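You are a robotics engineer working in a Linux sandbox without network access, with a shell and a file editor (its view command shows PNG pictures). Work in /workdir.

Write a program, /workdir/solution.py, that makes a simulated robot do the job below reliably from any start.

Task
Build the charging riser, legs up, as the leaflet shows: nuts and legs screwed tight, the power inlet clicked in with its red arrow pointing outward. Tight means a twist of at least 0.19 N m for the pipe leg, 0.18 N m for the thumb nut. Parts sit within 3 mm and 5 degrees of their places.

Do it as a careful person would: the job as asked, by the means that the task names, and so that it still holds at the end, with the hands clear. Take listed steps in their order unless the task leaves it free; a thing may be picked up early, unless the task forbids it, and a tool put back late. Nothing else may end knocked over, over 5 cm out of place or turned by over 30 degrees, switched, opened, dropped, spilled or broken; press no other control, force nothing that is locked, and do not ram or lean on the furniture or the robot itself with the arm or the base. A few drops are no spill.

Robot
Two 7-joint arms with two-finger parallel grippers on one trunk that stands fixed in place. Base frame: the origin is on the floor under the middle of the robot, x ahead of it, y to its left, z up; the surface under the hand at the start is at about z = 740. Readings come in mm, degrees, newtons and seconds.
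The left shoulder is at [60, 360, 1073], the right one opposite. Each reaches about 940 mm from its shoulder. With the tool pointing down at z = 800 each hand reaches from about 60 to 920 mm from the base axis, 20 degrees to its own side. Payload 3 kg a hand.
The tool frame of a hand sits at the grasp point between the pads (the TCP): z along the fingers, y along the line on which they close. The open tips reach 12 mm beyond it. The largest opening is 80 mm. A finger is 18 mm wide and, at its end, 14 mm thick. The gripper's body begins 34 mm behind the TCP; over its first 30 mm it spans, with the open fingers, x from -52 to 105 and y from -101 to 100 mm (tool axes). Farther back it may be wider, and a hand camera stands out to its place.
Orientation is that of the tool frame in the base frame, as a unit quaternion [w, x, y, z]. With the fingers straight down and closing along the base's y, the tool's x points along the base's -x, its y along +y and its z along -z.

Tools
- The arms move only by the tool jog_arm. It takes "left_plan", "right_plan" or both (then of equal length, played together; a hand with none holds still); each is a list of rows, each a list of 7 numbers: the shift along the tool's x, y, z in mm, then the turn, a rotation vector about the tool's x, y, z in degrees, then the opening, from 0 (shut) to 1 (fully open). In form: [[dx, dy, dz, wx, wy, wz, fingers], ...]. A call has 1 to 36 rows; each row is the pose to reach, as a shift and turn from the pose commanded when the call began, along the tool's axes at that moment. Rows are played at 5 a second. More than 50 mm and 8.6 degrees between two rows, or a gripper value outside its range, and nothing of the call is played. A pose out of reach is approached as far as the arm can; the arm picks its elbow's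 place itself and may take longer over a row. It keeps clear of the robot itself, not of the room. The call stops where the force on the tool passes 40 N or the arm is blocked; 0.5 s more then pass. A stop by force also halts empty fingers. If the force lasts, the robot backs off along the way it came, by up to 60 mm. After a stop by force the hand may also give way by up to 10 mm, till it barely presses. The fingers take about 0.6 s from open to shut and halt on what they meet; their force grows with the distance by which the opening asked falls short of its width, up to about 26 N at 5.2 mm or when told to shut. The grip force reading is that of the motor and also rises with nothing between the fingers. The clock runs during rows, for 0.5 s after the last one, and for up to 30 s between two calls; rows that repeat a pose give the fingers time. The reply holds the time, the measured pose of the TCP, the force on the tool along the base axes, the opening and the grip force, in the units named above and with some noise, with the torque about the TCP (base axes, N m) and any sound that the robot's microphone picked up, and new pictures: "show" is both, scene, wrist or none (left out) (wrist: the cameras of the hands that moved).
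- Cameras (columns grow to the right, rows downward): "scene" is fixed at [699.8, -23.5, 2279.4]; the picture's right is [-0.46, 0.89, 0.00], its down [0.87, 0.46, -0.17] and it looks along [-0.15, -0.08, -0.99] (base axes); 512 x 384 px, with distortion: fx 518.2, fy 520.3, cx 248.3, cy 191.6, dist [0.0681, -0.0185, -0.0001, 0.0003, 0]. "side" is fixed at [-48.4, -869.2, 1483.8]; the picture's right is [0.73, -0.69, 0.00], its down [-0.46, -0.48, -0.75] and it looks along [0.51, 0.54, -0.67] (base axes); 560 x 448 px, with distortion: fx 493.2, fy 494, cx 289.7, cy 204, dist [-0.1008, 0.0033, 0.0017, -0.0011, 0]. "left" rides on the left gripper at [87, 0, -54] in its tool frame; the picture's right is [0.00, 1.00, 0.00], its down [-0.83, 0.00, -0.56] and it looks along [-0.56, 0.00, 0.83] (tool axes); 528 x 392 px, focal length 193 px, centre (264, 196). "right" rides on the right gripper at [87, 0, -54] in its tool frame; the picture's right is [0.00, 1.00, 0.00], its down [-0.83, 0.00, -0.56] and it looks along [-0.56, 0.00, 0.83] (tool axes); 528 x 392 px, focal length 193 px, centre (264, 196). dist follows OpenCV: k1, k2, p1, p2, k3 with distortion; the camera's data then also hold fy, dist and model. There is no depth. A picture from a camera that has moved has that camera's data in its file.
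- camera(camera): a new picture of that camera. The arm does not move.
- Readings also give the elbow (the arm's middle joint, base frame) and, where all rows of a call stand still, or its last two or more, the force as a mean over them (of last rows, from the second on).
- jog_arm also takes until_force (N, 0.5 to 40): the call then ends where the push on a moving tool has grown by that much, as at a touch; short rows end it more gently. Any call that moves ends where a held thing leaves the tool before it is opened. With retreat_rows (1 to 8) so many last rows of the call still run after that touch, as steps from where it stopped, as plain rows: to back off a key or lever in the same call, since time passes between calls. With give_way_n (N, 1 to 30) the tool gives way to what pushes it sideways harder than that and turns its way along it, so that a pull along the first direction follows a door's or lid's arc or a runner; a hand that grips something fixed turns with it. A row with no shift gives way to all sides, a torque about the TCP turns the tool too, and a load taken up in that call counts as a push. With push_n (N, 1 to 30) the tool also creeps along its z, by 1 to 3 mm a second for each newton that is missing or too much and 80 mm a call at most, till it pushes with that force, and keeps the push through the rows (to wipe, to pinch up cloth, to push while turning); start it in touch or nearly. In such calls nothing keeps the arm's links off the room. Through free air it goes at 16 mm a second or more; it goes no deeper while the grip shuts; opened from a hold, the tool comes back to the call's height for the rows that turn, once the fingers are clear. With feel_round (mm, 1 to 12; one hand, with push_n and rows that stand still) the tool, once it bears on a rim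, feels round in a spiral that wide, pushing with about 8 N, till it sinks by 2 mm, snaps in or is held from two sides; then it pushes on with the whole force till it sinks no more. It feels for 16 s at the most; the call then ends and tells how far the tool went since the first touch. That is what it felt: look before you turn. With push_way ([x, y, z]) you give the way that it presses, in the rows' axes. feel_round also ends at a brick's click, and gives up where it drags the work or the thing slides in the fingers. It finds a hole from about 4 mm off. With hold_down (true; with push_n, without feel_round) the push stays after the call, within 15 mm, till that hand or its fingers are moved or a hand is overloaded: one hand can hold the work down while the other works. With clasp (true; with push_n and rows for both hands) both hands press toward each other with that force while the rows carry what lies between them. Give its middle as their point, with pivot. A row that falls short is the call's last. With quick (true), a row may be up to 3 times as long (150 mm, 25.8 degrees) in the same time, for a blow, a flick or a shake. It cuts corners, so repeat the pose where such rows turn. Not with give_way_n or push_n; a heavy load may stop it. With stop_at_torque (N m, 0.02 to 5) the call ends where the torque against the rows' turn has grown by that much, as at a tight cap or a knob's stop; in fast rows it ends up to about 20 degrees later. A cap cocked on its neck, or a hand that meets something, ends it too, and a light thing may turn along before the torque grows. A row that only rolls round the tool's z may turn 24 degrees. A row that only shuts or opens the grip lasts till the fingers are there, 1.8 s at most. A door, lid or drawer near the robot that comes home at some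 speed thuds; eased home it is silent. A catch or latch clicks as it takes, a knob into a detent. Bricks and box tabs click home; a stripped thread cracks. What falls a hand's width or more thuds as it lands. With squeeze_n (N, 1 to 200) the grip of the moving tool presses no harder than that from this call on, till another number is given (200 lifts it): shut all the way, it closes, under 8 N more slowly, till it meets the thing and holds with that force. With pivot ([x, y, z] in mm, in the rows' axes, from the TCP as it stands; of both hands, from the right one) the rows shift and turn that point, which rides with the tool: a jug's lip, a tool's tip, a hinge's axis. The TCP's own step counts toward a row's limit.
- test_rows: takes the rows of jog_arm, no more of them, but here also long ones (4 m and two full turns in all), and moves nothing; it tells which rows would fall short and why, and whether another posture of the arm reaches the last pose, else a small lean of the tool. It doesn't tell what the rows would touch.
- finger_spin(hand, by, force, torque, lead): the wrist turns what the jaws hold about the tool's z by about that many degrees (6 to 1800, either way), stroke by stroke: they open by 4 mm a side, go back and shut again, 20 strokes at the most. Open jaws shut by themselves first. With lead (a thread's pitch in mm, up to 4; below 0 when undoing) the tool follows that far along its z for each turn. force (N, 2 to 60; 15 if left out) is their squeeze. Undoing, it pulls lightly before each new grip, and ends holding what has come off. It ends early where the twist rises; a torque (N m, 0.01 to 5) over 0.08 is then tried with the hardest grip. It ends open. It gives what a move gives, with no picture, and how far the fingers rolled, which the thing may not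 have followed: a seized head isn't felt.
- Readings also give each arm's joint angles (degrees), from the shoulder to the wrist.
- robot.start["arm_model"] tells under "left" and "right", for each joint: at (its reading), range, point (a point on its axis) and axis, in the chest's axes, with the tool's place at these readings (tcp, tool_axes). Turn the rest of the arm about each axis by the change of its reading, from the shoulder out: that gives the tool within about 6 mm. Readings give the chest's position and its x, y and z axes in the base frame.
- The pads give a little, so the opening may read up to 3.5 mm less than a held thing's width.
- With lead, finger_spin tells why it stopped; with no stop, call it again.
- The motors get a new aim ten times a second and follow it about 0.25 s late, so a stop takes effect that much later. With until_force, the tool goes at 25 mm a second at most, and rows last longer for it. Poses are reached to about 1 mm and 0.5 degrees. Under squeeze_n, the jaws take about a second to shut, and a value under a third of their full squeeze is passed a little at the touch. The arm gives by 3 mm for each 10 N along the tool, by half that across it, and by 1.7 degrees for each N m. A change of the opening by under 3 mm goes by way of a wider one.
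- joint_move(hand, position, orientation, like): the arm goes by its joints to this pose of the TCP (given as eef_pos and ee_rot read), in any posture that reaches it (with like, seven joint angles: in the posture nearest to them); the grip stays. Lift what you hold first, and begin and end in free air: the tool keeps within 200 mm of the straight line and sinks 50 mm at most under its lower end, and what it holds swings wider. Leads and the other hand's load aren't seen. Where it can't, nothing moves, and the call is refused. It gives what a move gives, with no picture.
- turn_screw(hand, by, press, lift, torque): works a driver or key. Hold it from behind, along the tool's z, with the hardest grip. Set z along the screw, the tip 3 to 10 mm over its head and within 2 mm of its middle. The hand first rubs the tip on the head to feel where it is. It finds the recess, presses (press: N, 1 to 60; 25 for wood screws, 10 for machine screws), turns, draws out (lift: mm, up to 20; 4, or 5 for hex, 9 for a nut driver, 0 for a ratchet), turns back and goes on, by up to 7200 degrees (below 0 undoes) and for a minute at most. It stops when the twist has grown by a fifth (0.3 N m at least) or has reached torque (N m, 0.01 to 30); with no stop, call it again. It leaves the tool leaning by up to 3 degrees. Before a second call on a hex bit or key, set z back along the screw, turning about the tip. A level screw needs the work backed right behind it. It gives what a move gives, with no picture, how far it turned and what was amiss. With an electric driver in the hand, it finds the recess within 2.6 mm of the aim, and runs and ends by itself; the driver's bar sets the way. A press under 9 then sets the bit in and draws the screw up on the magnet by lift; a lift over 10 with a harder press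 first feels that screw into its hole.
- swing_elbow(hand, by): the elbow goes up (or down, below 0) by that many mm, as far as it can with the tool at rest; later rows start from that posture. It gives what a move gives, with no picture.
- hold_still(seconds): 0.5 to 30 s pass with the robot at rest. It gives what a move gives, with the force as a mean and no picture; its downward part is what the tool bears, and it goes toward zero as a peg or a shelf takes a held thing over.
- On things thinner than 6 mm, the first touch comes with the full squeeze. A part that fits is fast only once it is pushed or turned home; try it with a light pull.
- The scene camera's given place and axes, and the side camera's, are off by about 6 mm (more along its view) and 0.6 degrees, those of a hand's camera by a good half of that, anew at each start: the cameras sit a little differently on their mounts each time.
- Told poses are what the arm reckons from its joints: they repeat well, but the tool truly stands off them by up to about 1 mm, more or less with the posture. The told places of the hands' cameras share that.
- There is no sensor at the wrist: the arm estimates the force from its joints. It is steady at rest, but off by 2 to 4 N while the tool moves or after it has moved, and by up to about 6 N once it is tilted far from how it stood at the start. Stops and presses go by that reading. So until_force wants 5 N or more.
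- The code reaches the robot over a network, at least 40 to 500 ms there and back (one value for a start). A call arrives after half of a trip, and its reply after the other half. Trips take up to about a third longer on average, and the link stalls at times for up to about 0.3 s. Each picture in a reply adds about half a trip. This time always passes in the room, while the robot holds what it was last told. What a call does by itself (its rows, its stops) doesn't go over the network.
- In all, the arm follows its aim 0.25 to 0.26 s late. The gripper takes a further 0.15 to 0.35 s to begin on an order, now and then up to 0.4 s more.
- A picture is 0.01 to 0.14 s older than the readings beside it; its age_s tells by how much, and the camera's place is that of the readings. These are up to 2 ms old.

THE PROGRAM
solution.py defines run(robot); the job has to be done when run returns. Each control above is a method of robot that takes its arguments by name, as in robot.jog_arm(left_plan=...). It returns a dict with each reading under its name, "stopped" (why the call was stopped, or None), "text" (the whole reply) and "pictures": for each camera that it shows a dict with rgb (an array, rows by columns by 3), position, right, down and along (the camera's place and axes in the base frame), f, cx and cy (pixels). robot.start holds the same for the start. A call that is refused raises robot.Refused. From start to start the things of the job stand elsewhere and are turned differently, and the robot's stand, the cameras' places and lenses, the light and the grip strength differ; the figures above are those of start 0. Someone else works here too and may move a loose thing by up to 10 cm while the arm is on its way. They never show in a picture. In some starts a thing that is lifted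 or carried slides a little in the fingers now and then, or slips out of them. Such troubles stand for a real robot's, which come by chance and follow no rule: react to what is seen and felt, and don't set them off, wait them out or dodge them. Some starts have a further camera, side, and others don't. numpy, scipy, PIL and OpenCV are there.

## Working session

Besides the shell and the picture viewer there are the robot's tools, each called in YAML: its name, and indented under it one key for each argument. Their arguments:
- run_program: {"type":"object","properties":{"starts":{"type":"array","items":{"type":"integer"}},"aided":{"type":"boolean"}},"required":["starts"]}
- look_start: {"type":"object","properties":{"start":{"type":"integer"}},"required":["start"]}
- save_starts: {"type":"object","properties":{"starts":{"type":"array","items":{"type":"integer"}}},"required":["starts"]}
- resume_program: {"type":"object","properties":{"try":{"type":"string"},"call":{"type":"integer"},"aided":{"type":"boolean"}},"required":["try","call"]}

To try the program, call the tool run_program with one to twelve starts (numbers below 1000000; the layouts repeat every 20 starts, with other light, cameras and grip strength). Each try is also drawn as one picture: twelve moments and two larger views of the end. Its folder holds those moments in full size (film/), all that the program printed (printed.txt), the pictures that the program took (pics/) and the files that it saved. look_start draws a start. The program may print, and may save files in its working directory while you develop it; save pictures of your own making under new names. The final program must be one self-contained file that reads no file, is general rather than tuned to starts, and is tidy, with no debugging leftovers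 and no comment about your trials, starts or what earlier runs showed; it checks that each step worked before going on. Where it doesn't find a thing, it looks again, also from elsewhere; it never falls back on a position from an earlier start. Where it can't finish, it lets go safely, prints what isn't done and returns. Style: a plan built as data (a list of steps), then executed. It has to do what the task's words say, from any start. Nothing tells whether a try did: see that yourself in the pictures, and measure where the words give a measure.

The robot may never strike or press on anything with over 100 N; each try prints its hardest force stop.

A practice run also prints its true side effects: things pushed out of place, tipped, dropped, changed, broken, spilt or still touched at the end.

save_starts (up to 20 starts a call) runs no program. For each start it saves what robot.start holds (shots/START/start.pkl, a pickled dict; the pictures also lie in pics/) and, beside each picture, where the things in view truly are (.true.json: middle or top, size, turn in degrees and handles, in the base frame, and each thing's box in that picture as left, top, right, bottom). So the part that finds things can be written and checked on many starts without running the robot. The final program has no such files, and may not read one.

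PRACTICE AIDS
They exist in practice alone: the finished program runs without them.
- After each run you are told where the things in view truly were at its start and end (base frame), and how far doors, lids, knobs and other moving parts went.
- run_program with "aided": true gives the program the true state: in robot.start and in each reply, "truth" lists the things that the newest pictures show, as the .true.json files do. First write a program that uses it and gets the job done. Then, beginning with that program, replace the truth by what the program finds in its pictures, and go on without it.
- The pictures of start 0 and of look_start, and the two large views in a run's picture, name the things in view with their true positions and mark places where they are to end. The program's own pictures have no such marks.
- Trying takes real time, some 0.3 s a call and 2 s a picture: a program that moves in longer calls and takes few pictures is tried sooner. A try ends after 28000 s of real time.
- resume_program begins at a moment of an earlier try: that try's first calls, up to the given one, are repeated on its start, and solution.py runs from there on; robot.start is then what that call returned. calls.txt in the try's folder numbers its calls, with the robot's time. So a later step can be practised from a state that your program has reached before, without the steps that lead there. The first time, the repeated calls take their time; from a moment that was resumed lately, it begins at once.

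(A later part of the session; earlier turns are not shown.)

```bash
cd /workdir && wc -l src/*.py && cat build.py && cat src/a_geometry.py src/dev.py src/b_kit.py
```

```text
  100 src/a_geometry.py
   89 src/b_kit.py
  228 src/c_vision.py
  172 src/d_arm.py
   22 src/dev.py
  136 src/e_bench.py
   22 src/exp2.py
   32 src/exp3.py
   22 src/exp4.py
   31 src/explib.py
  446 src/f_work.py
 1300 total
import sys,re
final='final' in sys.argv
parts=['a_geometry']+([] if final else ['dev'])+['b_kit','c_vision','d_arm','e_bench','f_work']+[a for a in sys.argv[1:] if a.startswith('exp')]
s=''.join(open(f'/workdir/src/{p}.py').read() for p in parts)
if final: s=''.join(l for l in s.splitlines(True) if '#DEV' not in l)
compile(s,'solution.py','exec')
open('/workdir/solution.py','w').write(s);print(len(s.splitlines()),'lines')
"""Builds the charging riser, legs up, in the order of its leaflet.

Everything is found with the hand cameras, which are first calibrated on the board.
Lengths are in mm and angles in degrees; poses are 4 x 4 matrices.
"""
import itertools
import re
from dataclasses import dataclass
from functools import cached_property

import cv2
import numpy as np
from scipy.optimize import least_squares
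from scipy.spatial import ConvexHull
from scipy.spatial.transform import Rotation


class Trouble(Exception):
    """Something did not go as planned."""


class Stuck(Trouble):
    """Trouble that trying again will not mend."""


# ---------------------------------------------------------------- geometry

X, Y, Z, RX, RY, RZ = range(6)
inv, norm = np.linalg.inv, np.linalg.norm


def pose_of(x=0.0, y=0.0, z=0.0, rx=0.0, ry=0.0, rz=0.0):
    """The pose given by a shift and a rotation vector."""
    pose = np.eye(4)
    pose[:3, :3] = cv2.Rodrigues(np.radians([rx, ry, rz]))[0]
    pose[:3, 3] = x, y, z
    return pose


def pose_from(position, axes):
    return pose_of(*position, *Rotation.from_matrix(np.transpose(axes)).as_rotvec(degrees=True))


def vector_of(pose):
    return np.r_[pose[:3, 3], Rotation.from_matrix(pose[:3, :3]).as_rotvec(degrees=True)]


def apply(pose, points):
    return np.asarray(points, float) @ pose[:3, :3].T + pose[:3, 3]


def raised(pose, height):
    return pose_of(z=height) @ pose


def yaw_of(pose):
    return np.degrees(np.arctan2(pose[1, 0], pose[0, 0]))


def tilt_of(pose):
    return np.degrees(np.arccos(np.clip(pose[2, 2], -1, 1)))


def wrapped(angle, period=360):
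    return (angle + period / 2) % period - period / 2


def ring(radius, z, count=32):
    angle = np.linspace(0, 2 * np.pi, count, endpoint=False)
    return np.c_[radius * np.cos(angle), radius * np.sin(angle), np.full(count, z)]


def lathe(*profile):
    """The corners of a convex turned body, from (radius, z) pairs."""
    return np.vstack([ring(radius, z) for radius, z in profile])


def block(length, width, height, radius):
    """The corners of a block with rounded upright edges that stands on the origin."""
    middles = itertools.product(*[(radius - side / 2, side / 2 - radius) for side in (length, width)], (0, height))
    return np.vstack([ring(radius, 0, 12) + middle for middle in middles])


def grid(*axes):
    return np.stack(np.meshgrid(*axes, indexing="ij"), -1).reshape(-1, len(axes)).astype(float)


def rectangle(x0, x1, y0, y1):
    return np.array([[x1, y1], [x0, y1], [x0, y0], [x1, y0]], float)



def skin(solid, spacing):
    """Points all over the surface of a convex solid."""
    points = []
    for first, second, third in solid[ConvexHull(solid).simplices]:
        parts = grid(*[np.linspace(0, 1, int(2 * norm(end - first) / spacing) + 2) for end in (second, third)])
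        points.append(first + parts[parts.sum(1) < 1.001] @ [second - first, third - first])
    points = np.vstack([solid, *points])
    return points[np.unique((points / spacing).round(), axis=0, return_index=True)[1]]


import pickle, time, sys
np.set_printoptions(precision=2, suppress=True, linewidth=220)
TRACE = open("trace.txt", "w")
VIEWS = open("views.pkl", "wb")
NCALL = [0, 0]
def note(*a):
    print("##", *a, file=TRACE, flush=True)
def trace_call(arm, control, arguments, reply):
    NCALL[0] += 1
    extra = [l.replace("the commanded pose now lies on the row's line, as far along as the tool got", "").replace("the force on the tool changed by as much as was asked", "TOUCH").replace("the commanded pose is now the measured one", "") for l in reply["text"].split("\n") if not l.startswith(("left_", "right_", "chest", "time_s", "left joints", "right joints", "stops so far"))]
    args = {("n" if k.endswith("plan") else k): (len(v) if k.endswith("plan") else v) for k, v in arguments.items() if k not in ("position", "orientation", "like", "hand", "camera")}
    e = vector_of(arm.pose @ inv(FINGERS_DOWN))
    print(NCALL[0], reply["time_s"], arm.side[0], control[:3], " ".join(f"{k[:5]}={v}" for k, v in args.items()), *e[:3].round(1), "y%.1f t%.1f" % (yaw_of(arm.pose @ inv(FINGERS_DOWN)), 180 - tilt_of(arm.pose)), "F", *arm.force.round().astype(int), "tw%.2f" % arm.twist, "o%.1f" % arm.opening, "j", *arm.joints.round().astype(int), *extra, file=TRACE, flush=True)
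def log_view(arm, reply):
    NCALL[0] += 1
    picture, truth = reply["pictures"][arm.side], reply.get("truth")
    why = sys._getframe(2).f_code.co_name
    print(NCALL[0], "view", NCALL[1], why, file=TRACE, flush=True)
    pickle.dump(dict(n=NCALL[1], call=NCALL[0], why=why, side=arm.side, picture=picture, truth=truth, mount=arm.camera.mount, colour=arm.camera.table_colour, tool=arm.pose, opening=arm.opening, load=arm.load and (arm.load.kind.name, arm.load.pose)), VIEWS); VIEWS.flush()
    NCALL[1] += 1


# ---------------------------------------------------------------- the kit

@dataclass(eq=False)
class Shape:
    """What a camera sees of a thing: the outlines of convex solids, and closed curves on its top."""
    solids: list
    marks: list
    bright_inside: bool = False


@dataclass(eq=False)
class Kind:
    """A kind of part. Its frame sits in the middle of its underside."""
    name: str
    shape: Shape
    shade: str          # its colour beside the table's
    core: tuple         # height and radius of a level disc that shows this colour
    symmetry: int       # the turn after which it is the same again, 0 if it is round
    grip: float         # height of the grasp point
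    waist: float = 0    # diameter there, if it is round

    def __post_init__(self):
        self.corners = np.vstack(self.shape.solids)
        self.radius, self.height = norm(self.corners[:, :2], axis=1).max(), self.corners[:, 2].max()
        self.skin = np.vstack([skin(solid, 6) for solid in self.shape.solids])


def level(corners, z=0.0):
    return np.c_[corners, np.full(len(corners), z)]


TABLE_HEIGHT = 740      # roughly; the board gives it exactly
BOARD_HEIGHT, RACK_HEIGHT, BATTEN_HEIGHT = 30, 20, 12
POCKET = np.array([(46.05, -13.6), (26, -13.6), (26, -26), (-26, -26), (-26, -13.6), (-46.05, -13.6)])
BOARD = Shape([], [level(rectangle(-97, 97, -210, 210)), level(rectangle(-91.2, -65.7, -17.9, 17.9)[::-1]),
                   *[level(np.r_[POCKET, -POCKET] + (0, y)) for y in (-33, 33)]], bright_inside=True)
SMALL_STUDS = [(0, -82), (0, 82)]
BIG_STUDS = [(52, -160), (-52, -160), (52, 160), (-52, 160)]
BOARD_SOLIDS = [grid((-97, 97), (-210, 210), (-BOARD_HEIGHT, 0)),
                *[lathe((3, 0), (3, 17)) + (*stud, 0) for stud in SMALL_STUDS],
                *[lathe((5, 0), (5, 25)) + (*stud, 0) for stud in BIG_STUDS]]
RACK_OUTLINE = [rectangle(-160, 160, -55, 55)]
RACK_SOLIDS = [grid((-160, 160), (-55, 55), (-RACK_HEIGHT, 0))]
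LEAFLET_OUTLINE = [rectangle(0, 20, -210, 210)]
LEAFLET_SOLIDS = [grid((0.56 * z, 192 - 0.16 * z), (-212, 212), (z, z + 10)) for z in range(0, 260, 10)]
BATTEN_SOLIDS = [grid((-47, 47), (y - 7, y + 7), (-BATTEN_HEIGHT, 0)) for y in (-50, 50)]

COIL = Kind("coil unit", Shape([np.r_[block(48, 48, 15, 3), block(49.8, 49.8, 13, 4) + (0, 0, 1)]], []),
            "dark", (10, 23), symmetry=90, grip=17.5)
FOAM = Kind("foam pad", Shape([np.r_[block(48, 48, 9, 1), block(49, 49, 8, 1) + (0, 0, 0.5)]], []),
            "blue", (6, 21), symmetry=90, grip=14.5)
INLET = Kind("power inlet", Shape([block(24, 34, 27, 1)], [level([(-6.5, 0), (5, -6), (5, 6)], 27)]),
             "white", (15, 12), symmetry=360, grip=28.5)
PLATE = Kind("cover plate", Shape([block(54, 200, 5, 1)], [ring(3.8, 5) + (*stud, 0) for stud in SMALL_STUDS]),
             "white", (5, 26), symmetry=180, grip=11)
NUT = Kind("thumb nut", Shape([lathe((14, 0.5), (14.3, 11.3), (13.5, 12))], [ring(3, 12), ring(14.1, 11.5)]),
           "gold", (10, 13), symmetry=0, grip=14.5, waist=27.5)
FLANGE = Kind("flange", Shape([lathe((30, 0), (36, 2.7)), lathe((19, 8), (19, 18.5), (17.5, 20))], [ring(15.2, 19.2)]),
              "gold", (4, 33), symmetry=0, grip=21, waist=38)
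LEG = Kind("pipe leg", Shape([lathe((13.35, 0), (13.35, 114.3), (12.7, 115))], [ring(10.3, 114.2)]),
           "bore", (114, 9), symmetry=0, grip=101, waist=26.7)
GLIDE = Kind("foot glide", Shape([lathe((8.5, 0), (9.7, 3), (9.7, 14)), lathe((14.75, 14), (14.75, 24.5), (8, 27.5))], []),
             "dark", (17, 13), symmetry=0, grip=26, waist=29.5)


@dataclass
class Step:
    """One part and how it goes into its seat. Heights count from the seat."""
    kind: Kind
    seat: tuple             # in the board's frame, whose x points away from the inlet's edge
    entry: float            # the height below which the part has to be in line
    rest: float = 0         # the height down to which it slides freely
    push: float = 0         # the force that takes it home from there, in N
    pitch: float = 0        # or the pitch of the thread that does
    slots: bool = False     # the fingers have to go into the board's slots


PLAN = [
    *[Step(COIL, (0, y, -23), entry=23, slots=True) for y in (-33, 33)],
    *[Step(FOAM, (0, y, -8), entry=8, slots=True) for y in (-33, 33)],
    Step(INLET, (-78.45, 0, -13.2), entry=13.2, rest=4, push=18),
    Step(PLATE, (0, 0, 0.5), entry=16.5),
    *[Step(NUT, (*stud, 5), entry=12, rest=9.3, pitch=1.5) for stud in SMALL_STUDS],
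    *[Step(FLANGE, (*stud, 0), entry=25) for stud in BIG_STUDS],
    *[Step(LEG, (*stud, 5.5), entry=19.5, rest=5, pitch=1.5) for stud in BIG_STUDS],
    *[Step(GLIDE, (*stud, 106.5), entry=14, rest=12.5, push=20) for stud in BIG_STUDS],
]
```

```bash
cd /workdir && cat src/c_vision.py
```

```text
# ---------------------------------------------------------------- seeing

def finger_solids(opening):
    """The corners of the pads and of the shanks, in the tool's frame."""
    pad = grid((-9, 9), (0, 14.5), (-7, 11))
    shank = np.r_[grid((-9, 9), (10, 15), (-6,)), grid((-9, 9), (12, 27), (-22, -36))]
    return [(solid + (0, opening / 2, 0)) * (1, side, 1) for solid in (pad, shank) for side in (1, -1)]


def ramp(value, low, high):
    return np.clip((value - low) / (high - low), 0, 1)


def sample(image, pixels, how=cv2.INTER_LINEAR):
    """The image's values at a table of pixels."""
    return cv2.remap(image, pixels.astype(np.float32), None, how, borderMode=cv2.BORDER_REPLICATE)


class Camera:
    """What is known of a hand camera: its pose in the tool's frame, and the colour in which it shows the table."""

    def __init__(self, picture, tool):
        self.mount = inv(tool) @ pose_from(picture["position"], [picture[axis] for axis in ("right", "down", "along")])
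        self.table_colour = None


class View:
    """A picture of a hand camera, with the pose that the tool had."""

    def __init__(self, picture, camera, tool, opening):
        self.camera, self.tool = camera, tool
        self.focus, self.middle = picture["f"], np.array([picture["cx"], picture["cy"]]) - 0.5
        self.rgb = cv2.GaussianBlur(picture["rgb"].astype(np.float32), (0, 0), 0.6)
        self.lab = cv2.cvtColor(self.rgb / 255, cv2.COLOR_RGB2Lab) * np.float32([1, 1.5, 1.5])
        self.clear = np.zeros(self.rgb.shape[:2], np.float32)
        self.clear[1:int(self.pixels(apply(tool, (14, 0, -34)))[1]) - 2, 1:-1] = 1
        self.blank(self.clear, finger_solids(opening), tool)
        self.clear = cv2.erode(self.clear, np.ones((7, 7)))

    @property
    def pose(self):
        return self.tool @ self.camera.mount

    def pixels(self, points):
        local = apply(inv(self.pose), points)
        return np.clip(self.middle + self.focus * local[..., :2] / np.maximum(local[..., 2:], 0.01), -9000, 9000)

    def on_level(self, pixel, z):
        ray = self.pose[:3, :3] @ np.r_[pixel - self.middle, self.focus]
        return self.pose[:3, 3] + ray * (z - self.pose[2, 3]) / ray[2]

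    def blank(self, mask, solids, pose):
        for solid in solids:
            cv2.fillConvexPoly(mask, cv2.convexHull(self.pixels(apply(pose, solid)).round().astype(np.int32)), 0)

    @cached_property
    def shades(self):
        """For each shade, how much each pixel has of it, from 0 to 1."""
        red, green, blue = np.log((self.rgb + 8) / (self.camera.table_colour + 8)).transpose(2, 0, 1)
        cool, yellow = (blue - red) / 2, 2 * green - red - blue
        warm, grey = ramp(cool, 0.21, 0.14), ramp(cool, 0.11, 0.19) * ramp(cool, 0.46, 0.39)
        return {"warm": warm, "gold": warm * ramp(yellow, 0.05, 0.12), "blue": ramp(cool, 0.34, 0.42),
                "dark": np.maximum(grey * ramp(green, 0.75, 0.4), ramp(green, -0.7, -1.1)),
                "white": grey * ramp(green, -0.05, 0.2), "bore": ramp(green, -0.1, -0.6),
                "table": warm * ramp(yellow, 0.12, 0.06) * ramp(abs(green), 0.7, 0.5)}

    @cached_property
    def grain(self):
        """The edge at each pixel as a complex number: its strength, up to 1, and twice its normal's angle."""
        down, right = np.gradient(self.lab, axis=(0, 1))
        return ((right + 1j * down) ** 2).sum(2) / ((right ** 2 + down ** 2).sum(2) + 6) * self.clear

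    def shows(self, pixels):
        return sample(self.clear, pixels[None], cv2.INTER_NEAREST)[0] > 0

    def contour(self, shape, pose):
        """Points on the edges that the shape would show: in its own frame, in the picture, and the outward normals."""
        outlines = [self.pixels(apply(pose, solid)).astype(np.float32) for solid in shape.solids]
        orders = [cv2.convexHull(outline, returnPoints=False)[:, 0] for outline in outlines]
        loops = [solid[order[::-1]] for solid, order in zip(shape.solids, orders)]
        loops += [mark for mark in shape.marks if (inv(pose) @ self.pose)[2, 3] > mark[0, 2]]
        points, ahead = [], []
        for number, loop in enumerate(loops):
            sides = np.roll(loop, -1, axis=0) - loop
            ends = np.cumsum(norm(sides, axis=1))
            marks = np.arange(0.7, ends[-1], 0.16 * np.sqrt(ends[-1]))
            side = np.searchsorted(ends, marks)
            way = sides[side] / norm(sides[side], axis=1)[:, None]
            spots = loop[side] + sides[side] - way * (ends[side] - marks)[:, None]
            free = np.ones(len(spots), bool)
            for other, (outline, order) in enumerate(zip(outlines, orders)):
                if other != number < len(outlines):
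                    free &= [cv2.pointPolygonTest(outline[order], pixel.tolist(), False) < 0
                             for pixel in self.pixels(apply(pose, spots))]
            points.append(spots[free])
            ahead.append((spots + 0.2 * way)[free])
        points = np.vstack(points)
        pixels = self.pixels(apply(pose, points))
        normals = (self.pixels(apply(pose, np.vstack(ahead))) - pixels)[:, ::-1] * (-1, 1)
        return points, pixels, normals / (norm(normals, axis=1)[:, None] + 1e-9)

    def edges(self, shape, pose, reach):
        """Contour points that have an edge within reach pixels, that edge's pixel and normal, and how many were tried."""
        points, pixels, normals = self.contour(shape, pose)
        steps = np.arange(-reach - 0.75, reach + 0.8, 0.25)
        across = pixels[:, None] + steps[:, None] * normals[:, None]
        beside = normals[:, None, ::-1] * (-1, 1)
        profile = sum(sample(self.lab, across + k * beside, cv2.INTER_CUBIC) for k in (-1, 0, 1)) / 3
        change = profile[:, :-4] - profile[:, 4:]
        strength = change[..., 0] if shape.bright_inside else norm(change, axis=2)
        before, here, after = strength[:, :-2], strength[:, 1:-1], strength[:, 2:]
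        worth = np.where((here >= before) & (here > after) & (here > 1.5), here, 0)
        best = np.arange(len(points)), (worth * np.exp(-2 * (steps[3:-3] / reach) ** 2)).argmax(1)
        bend = np.minimum(before + after - 2 * here, -1e-6)
        offset = (steps[3:-3] + 0.125 * (before - after) / bend)[best]
        shown = self.shows(pixels)
        found = shown & (worth[best] > 0)
        return points[found], (pixels + offset[:, None] * normals)[found], normals[found], shown.sum()

    def match(self, shape, pose, span):
        """Shifts the pose on its level, by about span mm at most, to where its contour meets most edges."""
        points, pixels, normals = self.contour(shape, pose)
        middle = apply(pose, points.mean(0))
        reach = int(span * self.focus / norm(middle - self.pose[:3, 3])) + 1
        shifts = grid(*[range(-reach, reach + 1)] * 2)
        columns, rows = np.clip((pixels + shifts[:, None]).round().astype(int), 0, np.array(self.clear.T.shape) - 1).T
        scores = ((normals @ (1, -1j)) ** 2 @ self.grain[rows, columns]).real / len(points)
        shift = self.on_level(self.pixels(middle) + shifts[scores.argmax()], middle[2]) - middle
        return scores.max(), pose_of(*shift) @ pose

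    def blobs(self, kind, floor):
        """The places on this floor where the picture has a patch of the kind's colour and size, the likeliest first."""
        (height, radius), pitch = kind.core, 3.0
        xs, ys = (np.arange(-330, 330, pitch) + middle for middle in self.tool[:2, 3])
        plane = grid(xs, ys, [floor + height]).reshape(len(xs), len(ys), 3)
        pixels = self.pixels(plane)
        clear, shade = sample(self.clear, pixels), sample(self.shades[kind.shade], pixels)
        distance = norm(np.mgrid[-20:21, -20:21], axis=0) * pitch
        disc, rim = (area / area.sum() for area in (distance < radius, abs(distance - kind.radius - 9) < 4))
        score = (cv2.filter2D(shade * clear, -1, disc)
                 * cv2.filter2D(sample(self.shades["warm"], pixels) * (1 - shade) * clear, -1, rim))
        peaks = (score > 0.3) & (score == cv2.dilate(score, np.ones((11, 11))))
        return plane[peaks][np.argsort(-score[peaks])] - (0, 0, height)

    def colour_share(self, kind, pose):
        """How much of the part's core shows the kind's colour."""
        height, radius = kind.core
        pixels = self.pixels(apply(pose, lathe((0.4 * radius, height), (0.8 * radius, height))))
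        shown = self.shows(pixels)
        return sample(self.shades[kind.shade], pixels[None])[0] @ shown / max(shown.sum(), 16)


def misses(views, edges, pose):
    """How many pixels the shape's contour lies outside the edges that were found."""
    return np.concatenate([((view.pixels(apply(pose, points)) - pixels) * normals).sum(1)
                           for view, (points, pixels, normals, _) in zip(views, edges)])


def fit(shape, views, pose, free, frame=None, reaches=(3, 2, 1.5)):
    """Moves the pose along the free axes of the frame till the shape lies on the pictures' edges.

    Returns that pose and the share of the contour that agrees with it.
    """
    frame = pose_of(*pose[:3, 3]) if frame is None else frame

    def moved(values):
        return frame @ pose_of(*values[1:] @ np.eye(6)[free]) @ inv(frame) @ pose

    for reach in reaches:
        edges = [view.edges(shape, pose, reach) for view in views]
        if sum(len(found[0]) for found in edges) < 12:
            return pose, 0.0
        result = least_squares(lambda values: np.r_[misses(views, edges, moved(values)) + values[0],
                                                    2 * values[0], 0.03 * values[1:]],
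                               np.zeros(len(free) + 1), loss="cauchy", f_scale=reach / 5, ftol=1e-4)
        pose = moved(result.x)
    return pose, (abs(result.fun[:-len(result.x)]) < 0.7).sum() / sum(found[3] for found in edges)


def recognise(kind, view, guesses, span=9):
    """The pose of a part near the best of the guessed poses, and how sure that is, from 0 to 1."""
    score, pose = max((view.match(kind.shape, guess, span) for guess in guesses), key=lambda match: match[0])
    if score < 0.3:
        return pose, 0.0
    pose, agreement = fit(kind.shape, [view], pose, [X, Y] + [RZ] * bool(kind.symmetry))
    return pose, score * agreement * min(1, 1.3 * view.colour_share(kind, pose))


def spot(loops, views, middle, span, turns):
    """Finds a large bright outline roughly, within span mm of the pose `middle` and on its level."""
    pitch = 3.0
    half = int(norm(np.vstack(loops), axis=1).max() / pitch) + 4
    steps = np.arange(-span // pitch - half, span // pitch + half) * pitch
    plane = grid(steps, steps, [0]).reshape(len(steps), len(steps), 3)
    slopes, seen, best = 0, 0.5, (-1, None)
    for view in views:
        pixels = view.pixels(apply(middle, plane))
        slope = np.dstack(np.gradient(cv2.GaussianBlur(sample(view.lab[..., 0], pixels), (0, 0), 1.2)))
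        clear = sample(view.clear, pixels)[..., None]
        slopes, seen = slopes + slope * clear / (norm(slope, axis=2, keepdims=True) + 1.5), seen + clear
    for turn in turns:
        mask = np.zeros((2 * half + 1, 2 * half + 1), np.float32)
        corners = [loop[:, :2] @ pose_of(rz=turn)[1::-1, :2].T / pitch + half for loop in loops]
        cv2.fillPoly(mask, [loop.round().astype(np.int32) for loop in corners], 1)
        template = np.dstack(np.gradient(cv2.GaussianBlur(mask, (0, 0), 1.2)))
        scores = cv2.matchTemplate(slopes / seen, template / norm(template, axis=2).sum(), cv2.TM_CCORR)
        _, score, _, (column, row) = cv2.minMaxLoc(scores)
        if score > best[0]:
            best = score, middle @ pose_of(*plane[row + half, column + half], rz=turn)
    return best[::-1]


def calibrate(views, board):
    """Finds the mount of the views' camera together with the board's pose, which is returned with its agreement."""
    camera = views[0].camera
    for reach in (6, 4, 2, 1.5):
        edges, mount = [view.edges(BOARD, board, reach) for view in views], camera.mount

        def errors(values):
            camera.mount = mount @ pose_of(*values[:6])
            return np.r_[misses(views, edges, board @ pose_of(*values[6:9], rz=values[9])) + values[10],
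                         0.01 * values]

        values = least_squares(errors, np.zeros(11), loss="cauchy", f_scale=reach / 5, ftol=1e-5).x
        camera.mount, board = mount @ pose_of(*values[:6]), board @ pose_of(*values[6:9], rz=values[9])
    return fit(BOARD, views, board, [X, Y, Z, RZ], reaches=(1.5,))
```

```bash
cd /workdir && cat src/d_arm.py src/e_bench.py
```

```text
# ---------------------------------------------------------------- arms

FINGERS_DOWN = pose_of(ry=180)
WRIST_MIDDLE, WRIST_SPAN = -45, 150     # the part of joint 7's range that plans may use
STROKE = 270                            # of the wrist in screwing
TOUCH = 8                               # N
ROW_SHIFT, ROW_TURN, ROW_ROLL, MOST_ROWS = 45, 8.4, 23.5, 36


class Linkage:
    """The kinematics of one arm."""

    def __init__(self, model, chest):
        self.zero = np.array(model["at"])
        self.points = apply(chest, model["point"])
        self.axes = np.array([chest[:3, :3] @ axis / norm(axis) for axis in model["axis"]])
        self.tool = chest @ pose_from(model["tcp"], model["tool_axes"])
        self.shoulder = self.points[0]
        self.roll_sign = np.sign(self.axes[6] @ self.tool[:3, 2])

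    def forward(self, joints):
        """The tool's pose, and a point on each joint's axis with that axis."""
        motion, points, axes = np.eye(4), [], []
        for point, axis, angle in zip(self.points, self.axes, joints - self.zero):
            points.append(apply(motion, point))
            axes.append(motion[:3, :3] @ axis)
            turn = pose_of(0, 0, 0, *axis * angle)
            turn[:3, 3] = point - apply(turn, point)
            motion = motion @ turn
        return motion @ self.tool, np.array(points), np.array(axes)

    def posture(self, pose):
        """The joint angles that reach the pose with the elbow up, or None."""
        bearing = np.degrees(np.arctan2(pose[1, 3] - self.shoulder[1], pose[0, 3] - self.shoulder[0]))
        joints = np.array([bearing * np.sign(self.axes[0, 2]), 20, 0, 125, 0, 35, 0])
        joints[6] = self.roll_sign * yaw_of(inv(self.forward(joints)[0]) @ pose)
        ease = np.array([1, 1, 0.2, 1, 1, 1, 1])
        for _ in range(25):
            tool, points, axes = self.forward(joints)
            error = np.r_[pose[:3, 3] - tool[:3, 3], 300 * np.radians(vector_of(pose @ inv(tool))[3:])]
            if norm(error) < 1:
                joints[6] = WRIST_MIDDLE + wrapped(joints[6] - WRIST_MIDDLE)
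                return joints
            slope = np.c_[np.cross(axes, tool[:3, 3] - points), 300 * axes].T * ease
            step = np.degrees(ease * (slope.T @ np.linalg.solve(slope @ slope.T + 25 * np.eye(6), error)))
            joints += step / max(1, abs(step).max() / 30)
            joints[3] = max(joints[3], 44)
        return None

    def reaches(self, pose):
        """Whether the pose is reached with room to spare in the elbow and the wrist."""
        joints = self.posture(pose)
        return joints is not None and joints[3] > 50 and abs(joints[6] - WRIST_MIDDLE) < WRIST_SPAN

    def forearm_skin(self, joints):
        """Points on the underside of balls that cover the wrist and the forearm."""
        _, points, axes = self.forward(joints)
        wrist, elbow, inward = points[5], points[3], -np.sign(self.shoulder[1]) * axes[5]
        balls = [(0, -10, 50), (0, 75, 52), (0.15, 80, 42), (0.3, 75, 38), (0.45, 60, 42), (0.6, 15, 62)]
        return np.vstack([wrist + part * (elbow - wrist) + aside * inward + radius * BALL_SKIN
                          for part, aside, radius in balls])


HAND_SKIN = np.vstack([skin(solid, 12) for solid in (
    grid((-30, 30), (-101, 101), (-100, -34)), grid((-52, -30), (-25, 25), (-75, -34)),     # body
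    grid((30, 112), (-24, 24), (-90, -40)), lathe((85, -125), (85, -190)))])                # camera, wrist
FINGER_SKIN = np.vstack([skin(solid, 4) for solid in finger_solids(0)[::2]])
BALL_SKIN = np.vstack([ring(np.cos(angle), -np.sin(angle), 12) for angle in (0, 0.6, 1.2)])


def fingers_skin(*openings):
    return np.vstack([(FINGER_SKIN + (0, opening / 2, 0)) * (1, side, 1) for opening in openings for side in (1, -1)])


class Arm:
    """One arm: its latest readings, the pose it was last told to hold, and its moves."""

    def __init__(self, robot, side):
        start = robot.start
        self.robot, self.side, self.outward = robot, side, 1 if side == "left" else -1
        self.linkage = Linkage(start["arm_model"][side], pose_from(start["chest position"], start["chest axes"]))
        self.load = None    # the part in the fingers, with its pose in the tool's frame
        self.read(start)
        self.aim, self.aim_known, self.jaws = self.pose, True, self.opening
        self.camera = Camera(start["pictures"][side], self.pose)

    def read(self, reply):
        w, x, y, z = reply[f"{self.side}_ee_rot"]
        self.pose = pose_of(*reply[f"{self.side}_eef_pos"], *Rotation.from_quat([x, y, z, w]).as_rotvec(degrees=True))
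        self.joints = np.array(reply[f"{self.side}_joint angles"])
        self.opening = reply[f"{self.side}_opening"]
        self.force = np.array(reply[f"{self.side}_force"])  #DEV
        self.twist = -float(self.pose[:3, 2] @ reply[f"{self.side}_ft_torque"])  #DEV

    def call(self, control, **arguments):
        try:
            reply = getattr(self.robot, control)(**arguments)
        except self.robot.Refused as refusal:
            raise Trouble(f"the {self.side} arm refused a move: {refusal}") from refusal
        self.read(reply)
        trace_call(self, control, arguments, reply)  #DEV
        return reply

    def look(self):
        reply = self.robot.camera(camera=self.side)
        log_view(self, reply)  #DEV
        return View(reply["pictures"][self.side], self.camera, self.pose, self.opening)

    def play(self, poses, jaws=None, **options):
        """Plays one row for each pose, with the openings in mm. Tells whether a stop that was asked for ended it."""
        jaws = np.broadcast_to(self.jaws if jaws is None else jaws, len(poses))
        rows = [[*vector_of(inv(self.aim) @ pose).round(3).tolist(), float(np.clip(opening / 80, 0, 1))]
                for pose, opening in zip(poses, jaws)]
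        reply = self.call("jog_arm", **{f"{self.side}_plan": rows}, **options)
        text, was_known = reply["text"], self.aim_known
        self.jaws, self.aim_known = jaws[-1], "push_n" not in options
        astray = "out of reach" in text
        self.aim = poses[-1] if was_known and self.aim_known and not (reply["stopped"] or astray) else self.pose
        if self.load and ("left the tool" in text or self.opening < 8):
            raise Trouble(f"the {self.load.kind.name} slipped out of the fingers")
        if astray or "passed its limit" in text or "blocked" in text:
            raise Trouble(f"the {self.side} arm fell short: {reply['stopped'] or 'out of reach'}")
        return bool(reply["stopped"])

    def follow(self, poses, jaws=None, **options):
        return any(self.play(poses[first:first + MOST_ROWS], jaws, **options)
                   for first in range(0, len(poses), MOST_ROWS))

    def move(self, pose, jaws=None, stride=ROW_SHIFT):
        self.follow(line(self.aim, pose, stride) + [pose], jaws)

    def feel_toward(self, pose):
        """Goes there slowly, and tells whether it touched something on the way."""
        return self.follow(line(self.aim, pose, 4.5), until_force=TOUCH)

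    def set_jaws(self, opening):
        self.play([self.aim], opening)

    def wrist_room(self, way):
        """How far the tool can still roll, that way round its z."""
        return way * STROKE / 2 - self.linkage.roll_sign * (self.joints[6] - WRIST_MIDDLE)

    def repose(self, pose):
        """Goes to the pose by the joints, and ends with the elbow up."""
        x, y, z, w = Rotation.from_matrix(pose[:3, :3]).as_quat().tolist()
        self.call("joint_move", hand=self.side, position=pose[:3, 3].tolist(), orientation=[w, x, y, z],
                  like=self.linkage.posture(pose).tolist())
        self.aim = self.pose


def line(start, end, stride=ROW_SHIFT, roll=None):
    """Row poses from start to end. Of the rolls round the tool's z that lead there, the one nearest `roll` is taken."""
    across = np.cross(start[:3, 2], end[:3, 2])
    lean = across / max(norm(across), 1e-9) * np.degrees(np.arctan2(norm(across), start[:3, 2] @ end[:3, 2]))
    spin = yaw_of(inv(pose_of(0, 0, 0, *lean) @ start) @ end)
    if roll is not None:
        spin = roll + wrapped(spin - roll)
    shift = end[:3, 3] - start[:3, 3]
    count = max(1, int(np.ceil(max(norm(shift) / stride, np.hypot(norm(lean), spin) / ROW_TURN))))
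    poses = []
    for part in np.arange(1, count + 1) / count:
        poses.append(pose_of(0, 0, 0, *lean * part) @ start @ pose_of(rz=spin * part))
        poses[-1][:3, 3] = start[:3, 3] + shift * part
    return poses


def rolls(start, angle, stride=ROW_ROLL):
    """Row poses that only roll round the tool's z."""
    count = max(1, int(np.ceil(abs(angle) / stride)))
    return [start @ pose_of(rz=angle * k / count) for k in range(1, count + 1)]



# ---------------------------------------------------------------- the workbench

SURE = 0.35     # the least score of a part that counts as seen


@dataclass(eq=False)
class Part:
    kind: Kind
    pose: np.ndarray
    score: float = 1.0
    failures: int = 0


class Relief:
    """A map of how high things stand on the table."""
    PITCH, CORNER, CELLS = 2.0, np.array([0, -1000]), (600, 1000)

    def __init__(self, table, things):
        self.heights = np.full(self.CELLS, table, np.float32)
        solids = [apply(pose, solid) for solids, pose in things for solid in solids]
        for solid in sorted(solids, key=lambda solid: solid[:, 2].max()):
            cv2.fillConvexPoly(self.heights, cv2.convexHull(self.cells(solid)[:, ::-1]), solid[:, 2].max())
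        self.widened = {0: self.heights}

    def cells(self, points):
        return ((points[:, :2] - self.CORNER) / self.PITCH).round().astype(np.int32)

    def headroom(self, points, margin):
        """How far the points stay above everything that lies within the margin beside them."""
        if margin not in self.widened:
            size = 2 * round(margin / self.PITCH) + 1
            self.widened[margin] = cv2.dilate(self.heights, cv2.getStructuringElement(cv2.MORPH_ELLIPSE, (size, size)))
        rows, columns = np.clip(self.cells(points), 0, np.array(self.CELLS) - 1).T
        return (points[:, 2] - self.widened[margin][rows, columns]).min()

    def elbow_room(self, points):
        """The widest margin, of a few, with which the points are clear."""
        return next((margin for margin in (20, 12, 8, 4, 2) if self.headroom(points, margin) > -0.5), 0)


class Bench:
    """Where the board, the fixtures and the parts were last seen."""

    def __init__(self, board):
        self.board, self.table = board, board[2, 3] - BOARD_HEIGHT
        self.leaflet = self.rack = self.battens = None
        self.loose, self.fitted = [], []
        self.on_table = list(apply(board, BOARD_SOLIDS[0]))

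    def seat(self, step):
        return self.board @ pose_of(*step.seat)

    def fixtures(self):
        things = zip((BOARD_SOLIDS, RACK_SOLIDS, BATTEN_SOLIDS, LEAFLET_SOLIDS),
                     (self.board, self.rack, self.battens, self.leaflet))
        return [thing for thing in things if thing[1] is not None]

    def relief(self, without=None):
        parts = [part for part in self.loose + self.fitted if part is not without]
        return Relief(self.table, self.fixtures() + [(part.kind.shape.solids, part.pose) for part in parts])

    def find_fixtures(self, views):
        rack, score = spot(RACK_OUTLINE, views, raised(self.board, RACK_HEIGHT - BOARD_HEIGHT), 550, range(-90, 90, 2))
        self.rack = rack if score > 0.35 else self.rack
        behind = self.board @ pose_of(300, 0, -BOARD_HEIGHT)
        leaflet, score = spot(LEAFLET_OUTLINE, views, behind, 135, range(-30, 31))
        self.leaflet = leaflet if score > 0.25 else self.leaflet
        note("fixtures", vector_of(inv(self.board) @ rack), vector_of(inv(self.board) @ leaflet), score)  #DEV

    def follow_board(self, view):
        board, agreement = fit(BOARD, [view], self.board, [X, Y, Z, RZ], reaches=(4, 2, 1.5))
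        note("board", vector_of(inv(self.board) @ board), round(agreement, 2))  #DEV
        if agreement > 0.35:
            self.board = board

    def guesses(self, kind, view, ground):
        """For each patch of the picture that may be a part of this kind, the poses that it might have."""
        if kind is PLATE:
            for floor in (BATTEN_HEIGHT, 0):
                middle = pose_of(*view.tool[:2, 3], self.table + floor + kind.height)
                pose, _ = spot([rectangle(-27, 27, -100, 100)], [view], middle, 270, range(-90, 90, 2))
                yield [raised(pose, -kind.height)]
            return
        for floor in self.table + np.array([0, RACK_HEIGHT, BOARD_HEIGHT]):
            for place in view.blobs(kind, floor)[:12]:
                if abs(ground.headroom(place[None], 0)) < 2:
                    yield [pose_of(*place, rz=yaw) for yaw in np.arange(0, kind.symmetry or 1, 250 / kind.radius)]

    def notice(self, view):
        """Records the loose parts that the picture shows, and returns them."""
        ground, found = Relief(self.table, self.fixtures()[:2]), []
        unexplained = view.clear.copy()
        if self.leaflet is not None:
            view.blank(unexplained, LEAFLET_SOLIDS, self.leaflet)
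        for part in self.fitted:
            view.blank(unexplained, part.kind.shape.solids, part.pose)

        def is_new(kind, pose):
            return sample(unexplained, view.pixels(apply(pose, [[(0, 0, kind.core[0])]])))[0, 0] > 0.5

        for kind in (LEG, PLATE, FLANGE, COIL, FOAM, INLET, NUT, GLIDE):
            if kind not in [step.kind for step in PLAN[len(self.fitted):]]:
                continue
            sightings = [Part(kind, *recognise(kind, view, poses))
                         for poses in self.guesses(kind, view, ground) if is_new(kind, poses[0])]
            for part in sorted(sightings, key=lambda part: -part.score):
                if part.score > SURE and is_new(kind, part.pose):
                    view.blank(unexplained, kind.shape.solids, part.pose)
                    found.append(self.record(part))
        return found

    def record(self, seen):
        """Adds a sighting to the list of loose parts, or brings the part that it shows up to date."""
        if seen.kind is PLATE and self.battens is None and seen.pose[2, 3] > self.table + 5:
            self.battens = seen.pose
        if seen.score > 0.55:
            self.on_table.append(seen.pose[:3, 3])
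        for part in self.loose:
            if part.kind is seen.kind and norm((part.pose - seen.pose)[:2, 3]) < 24:
                if seen.score > part.score - 0.2:
                    part.pose = seen.pose
                part.score = max(part.score, seen.score)
                return part
        self.loose.append(seen)
        return seen

    def free_spots(self, kind):
        """Places on the table with room for a part and the fingers, the roomiest first."""
        relief, outline = self.relief(), cv2.convexHull(np.float32(self.on_table)[:, :2].copy())
        room = cv2.distanceTransform(np.uint8(relief.heights < self.table + 1), cv2.DIST_L2, 5) * relief.PITCH
        places = grid(range(300, 900, 16), range(-700, 700, 16), [self.table])
        places = places[[cv2.pointPolygonTest(outline, place[:2].tolist(), False) > 0 for place in places]]
        rooms = room[tuple(relief.cells(places).T)]
        return [(place, room) for place, room in zip(places, rooms - kind.radius) if room > 10]
```

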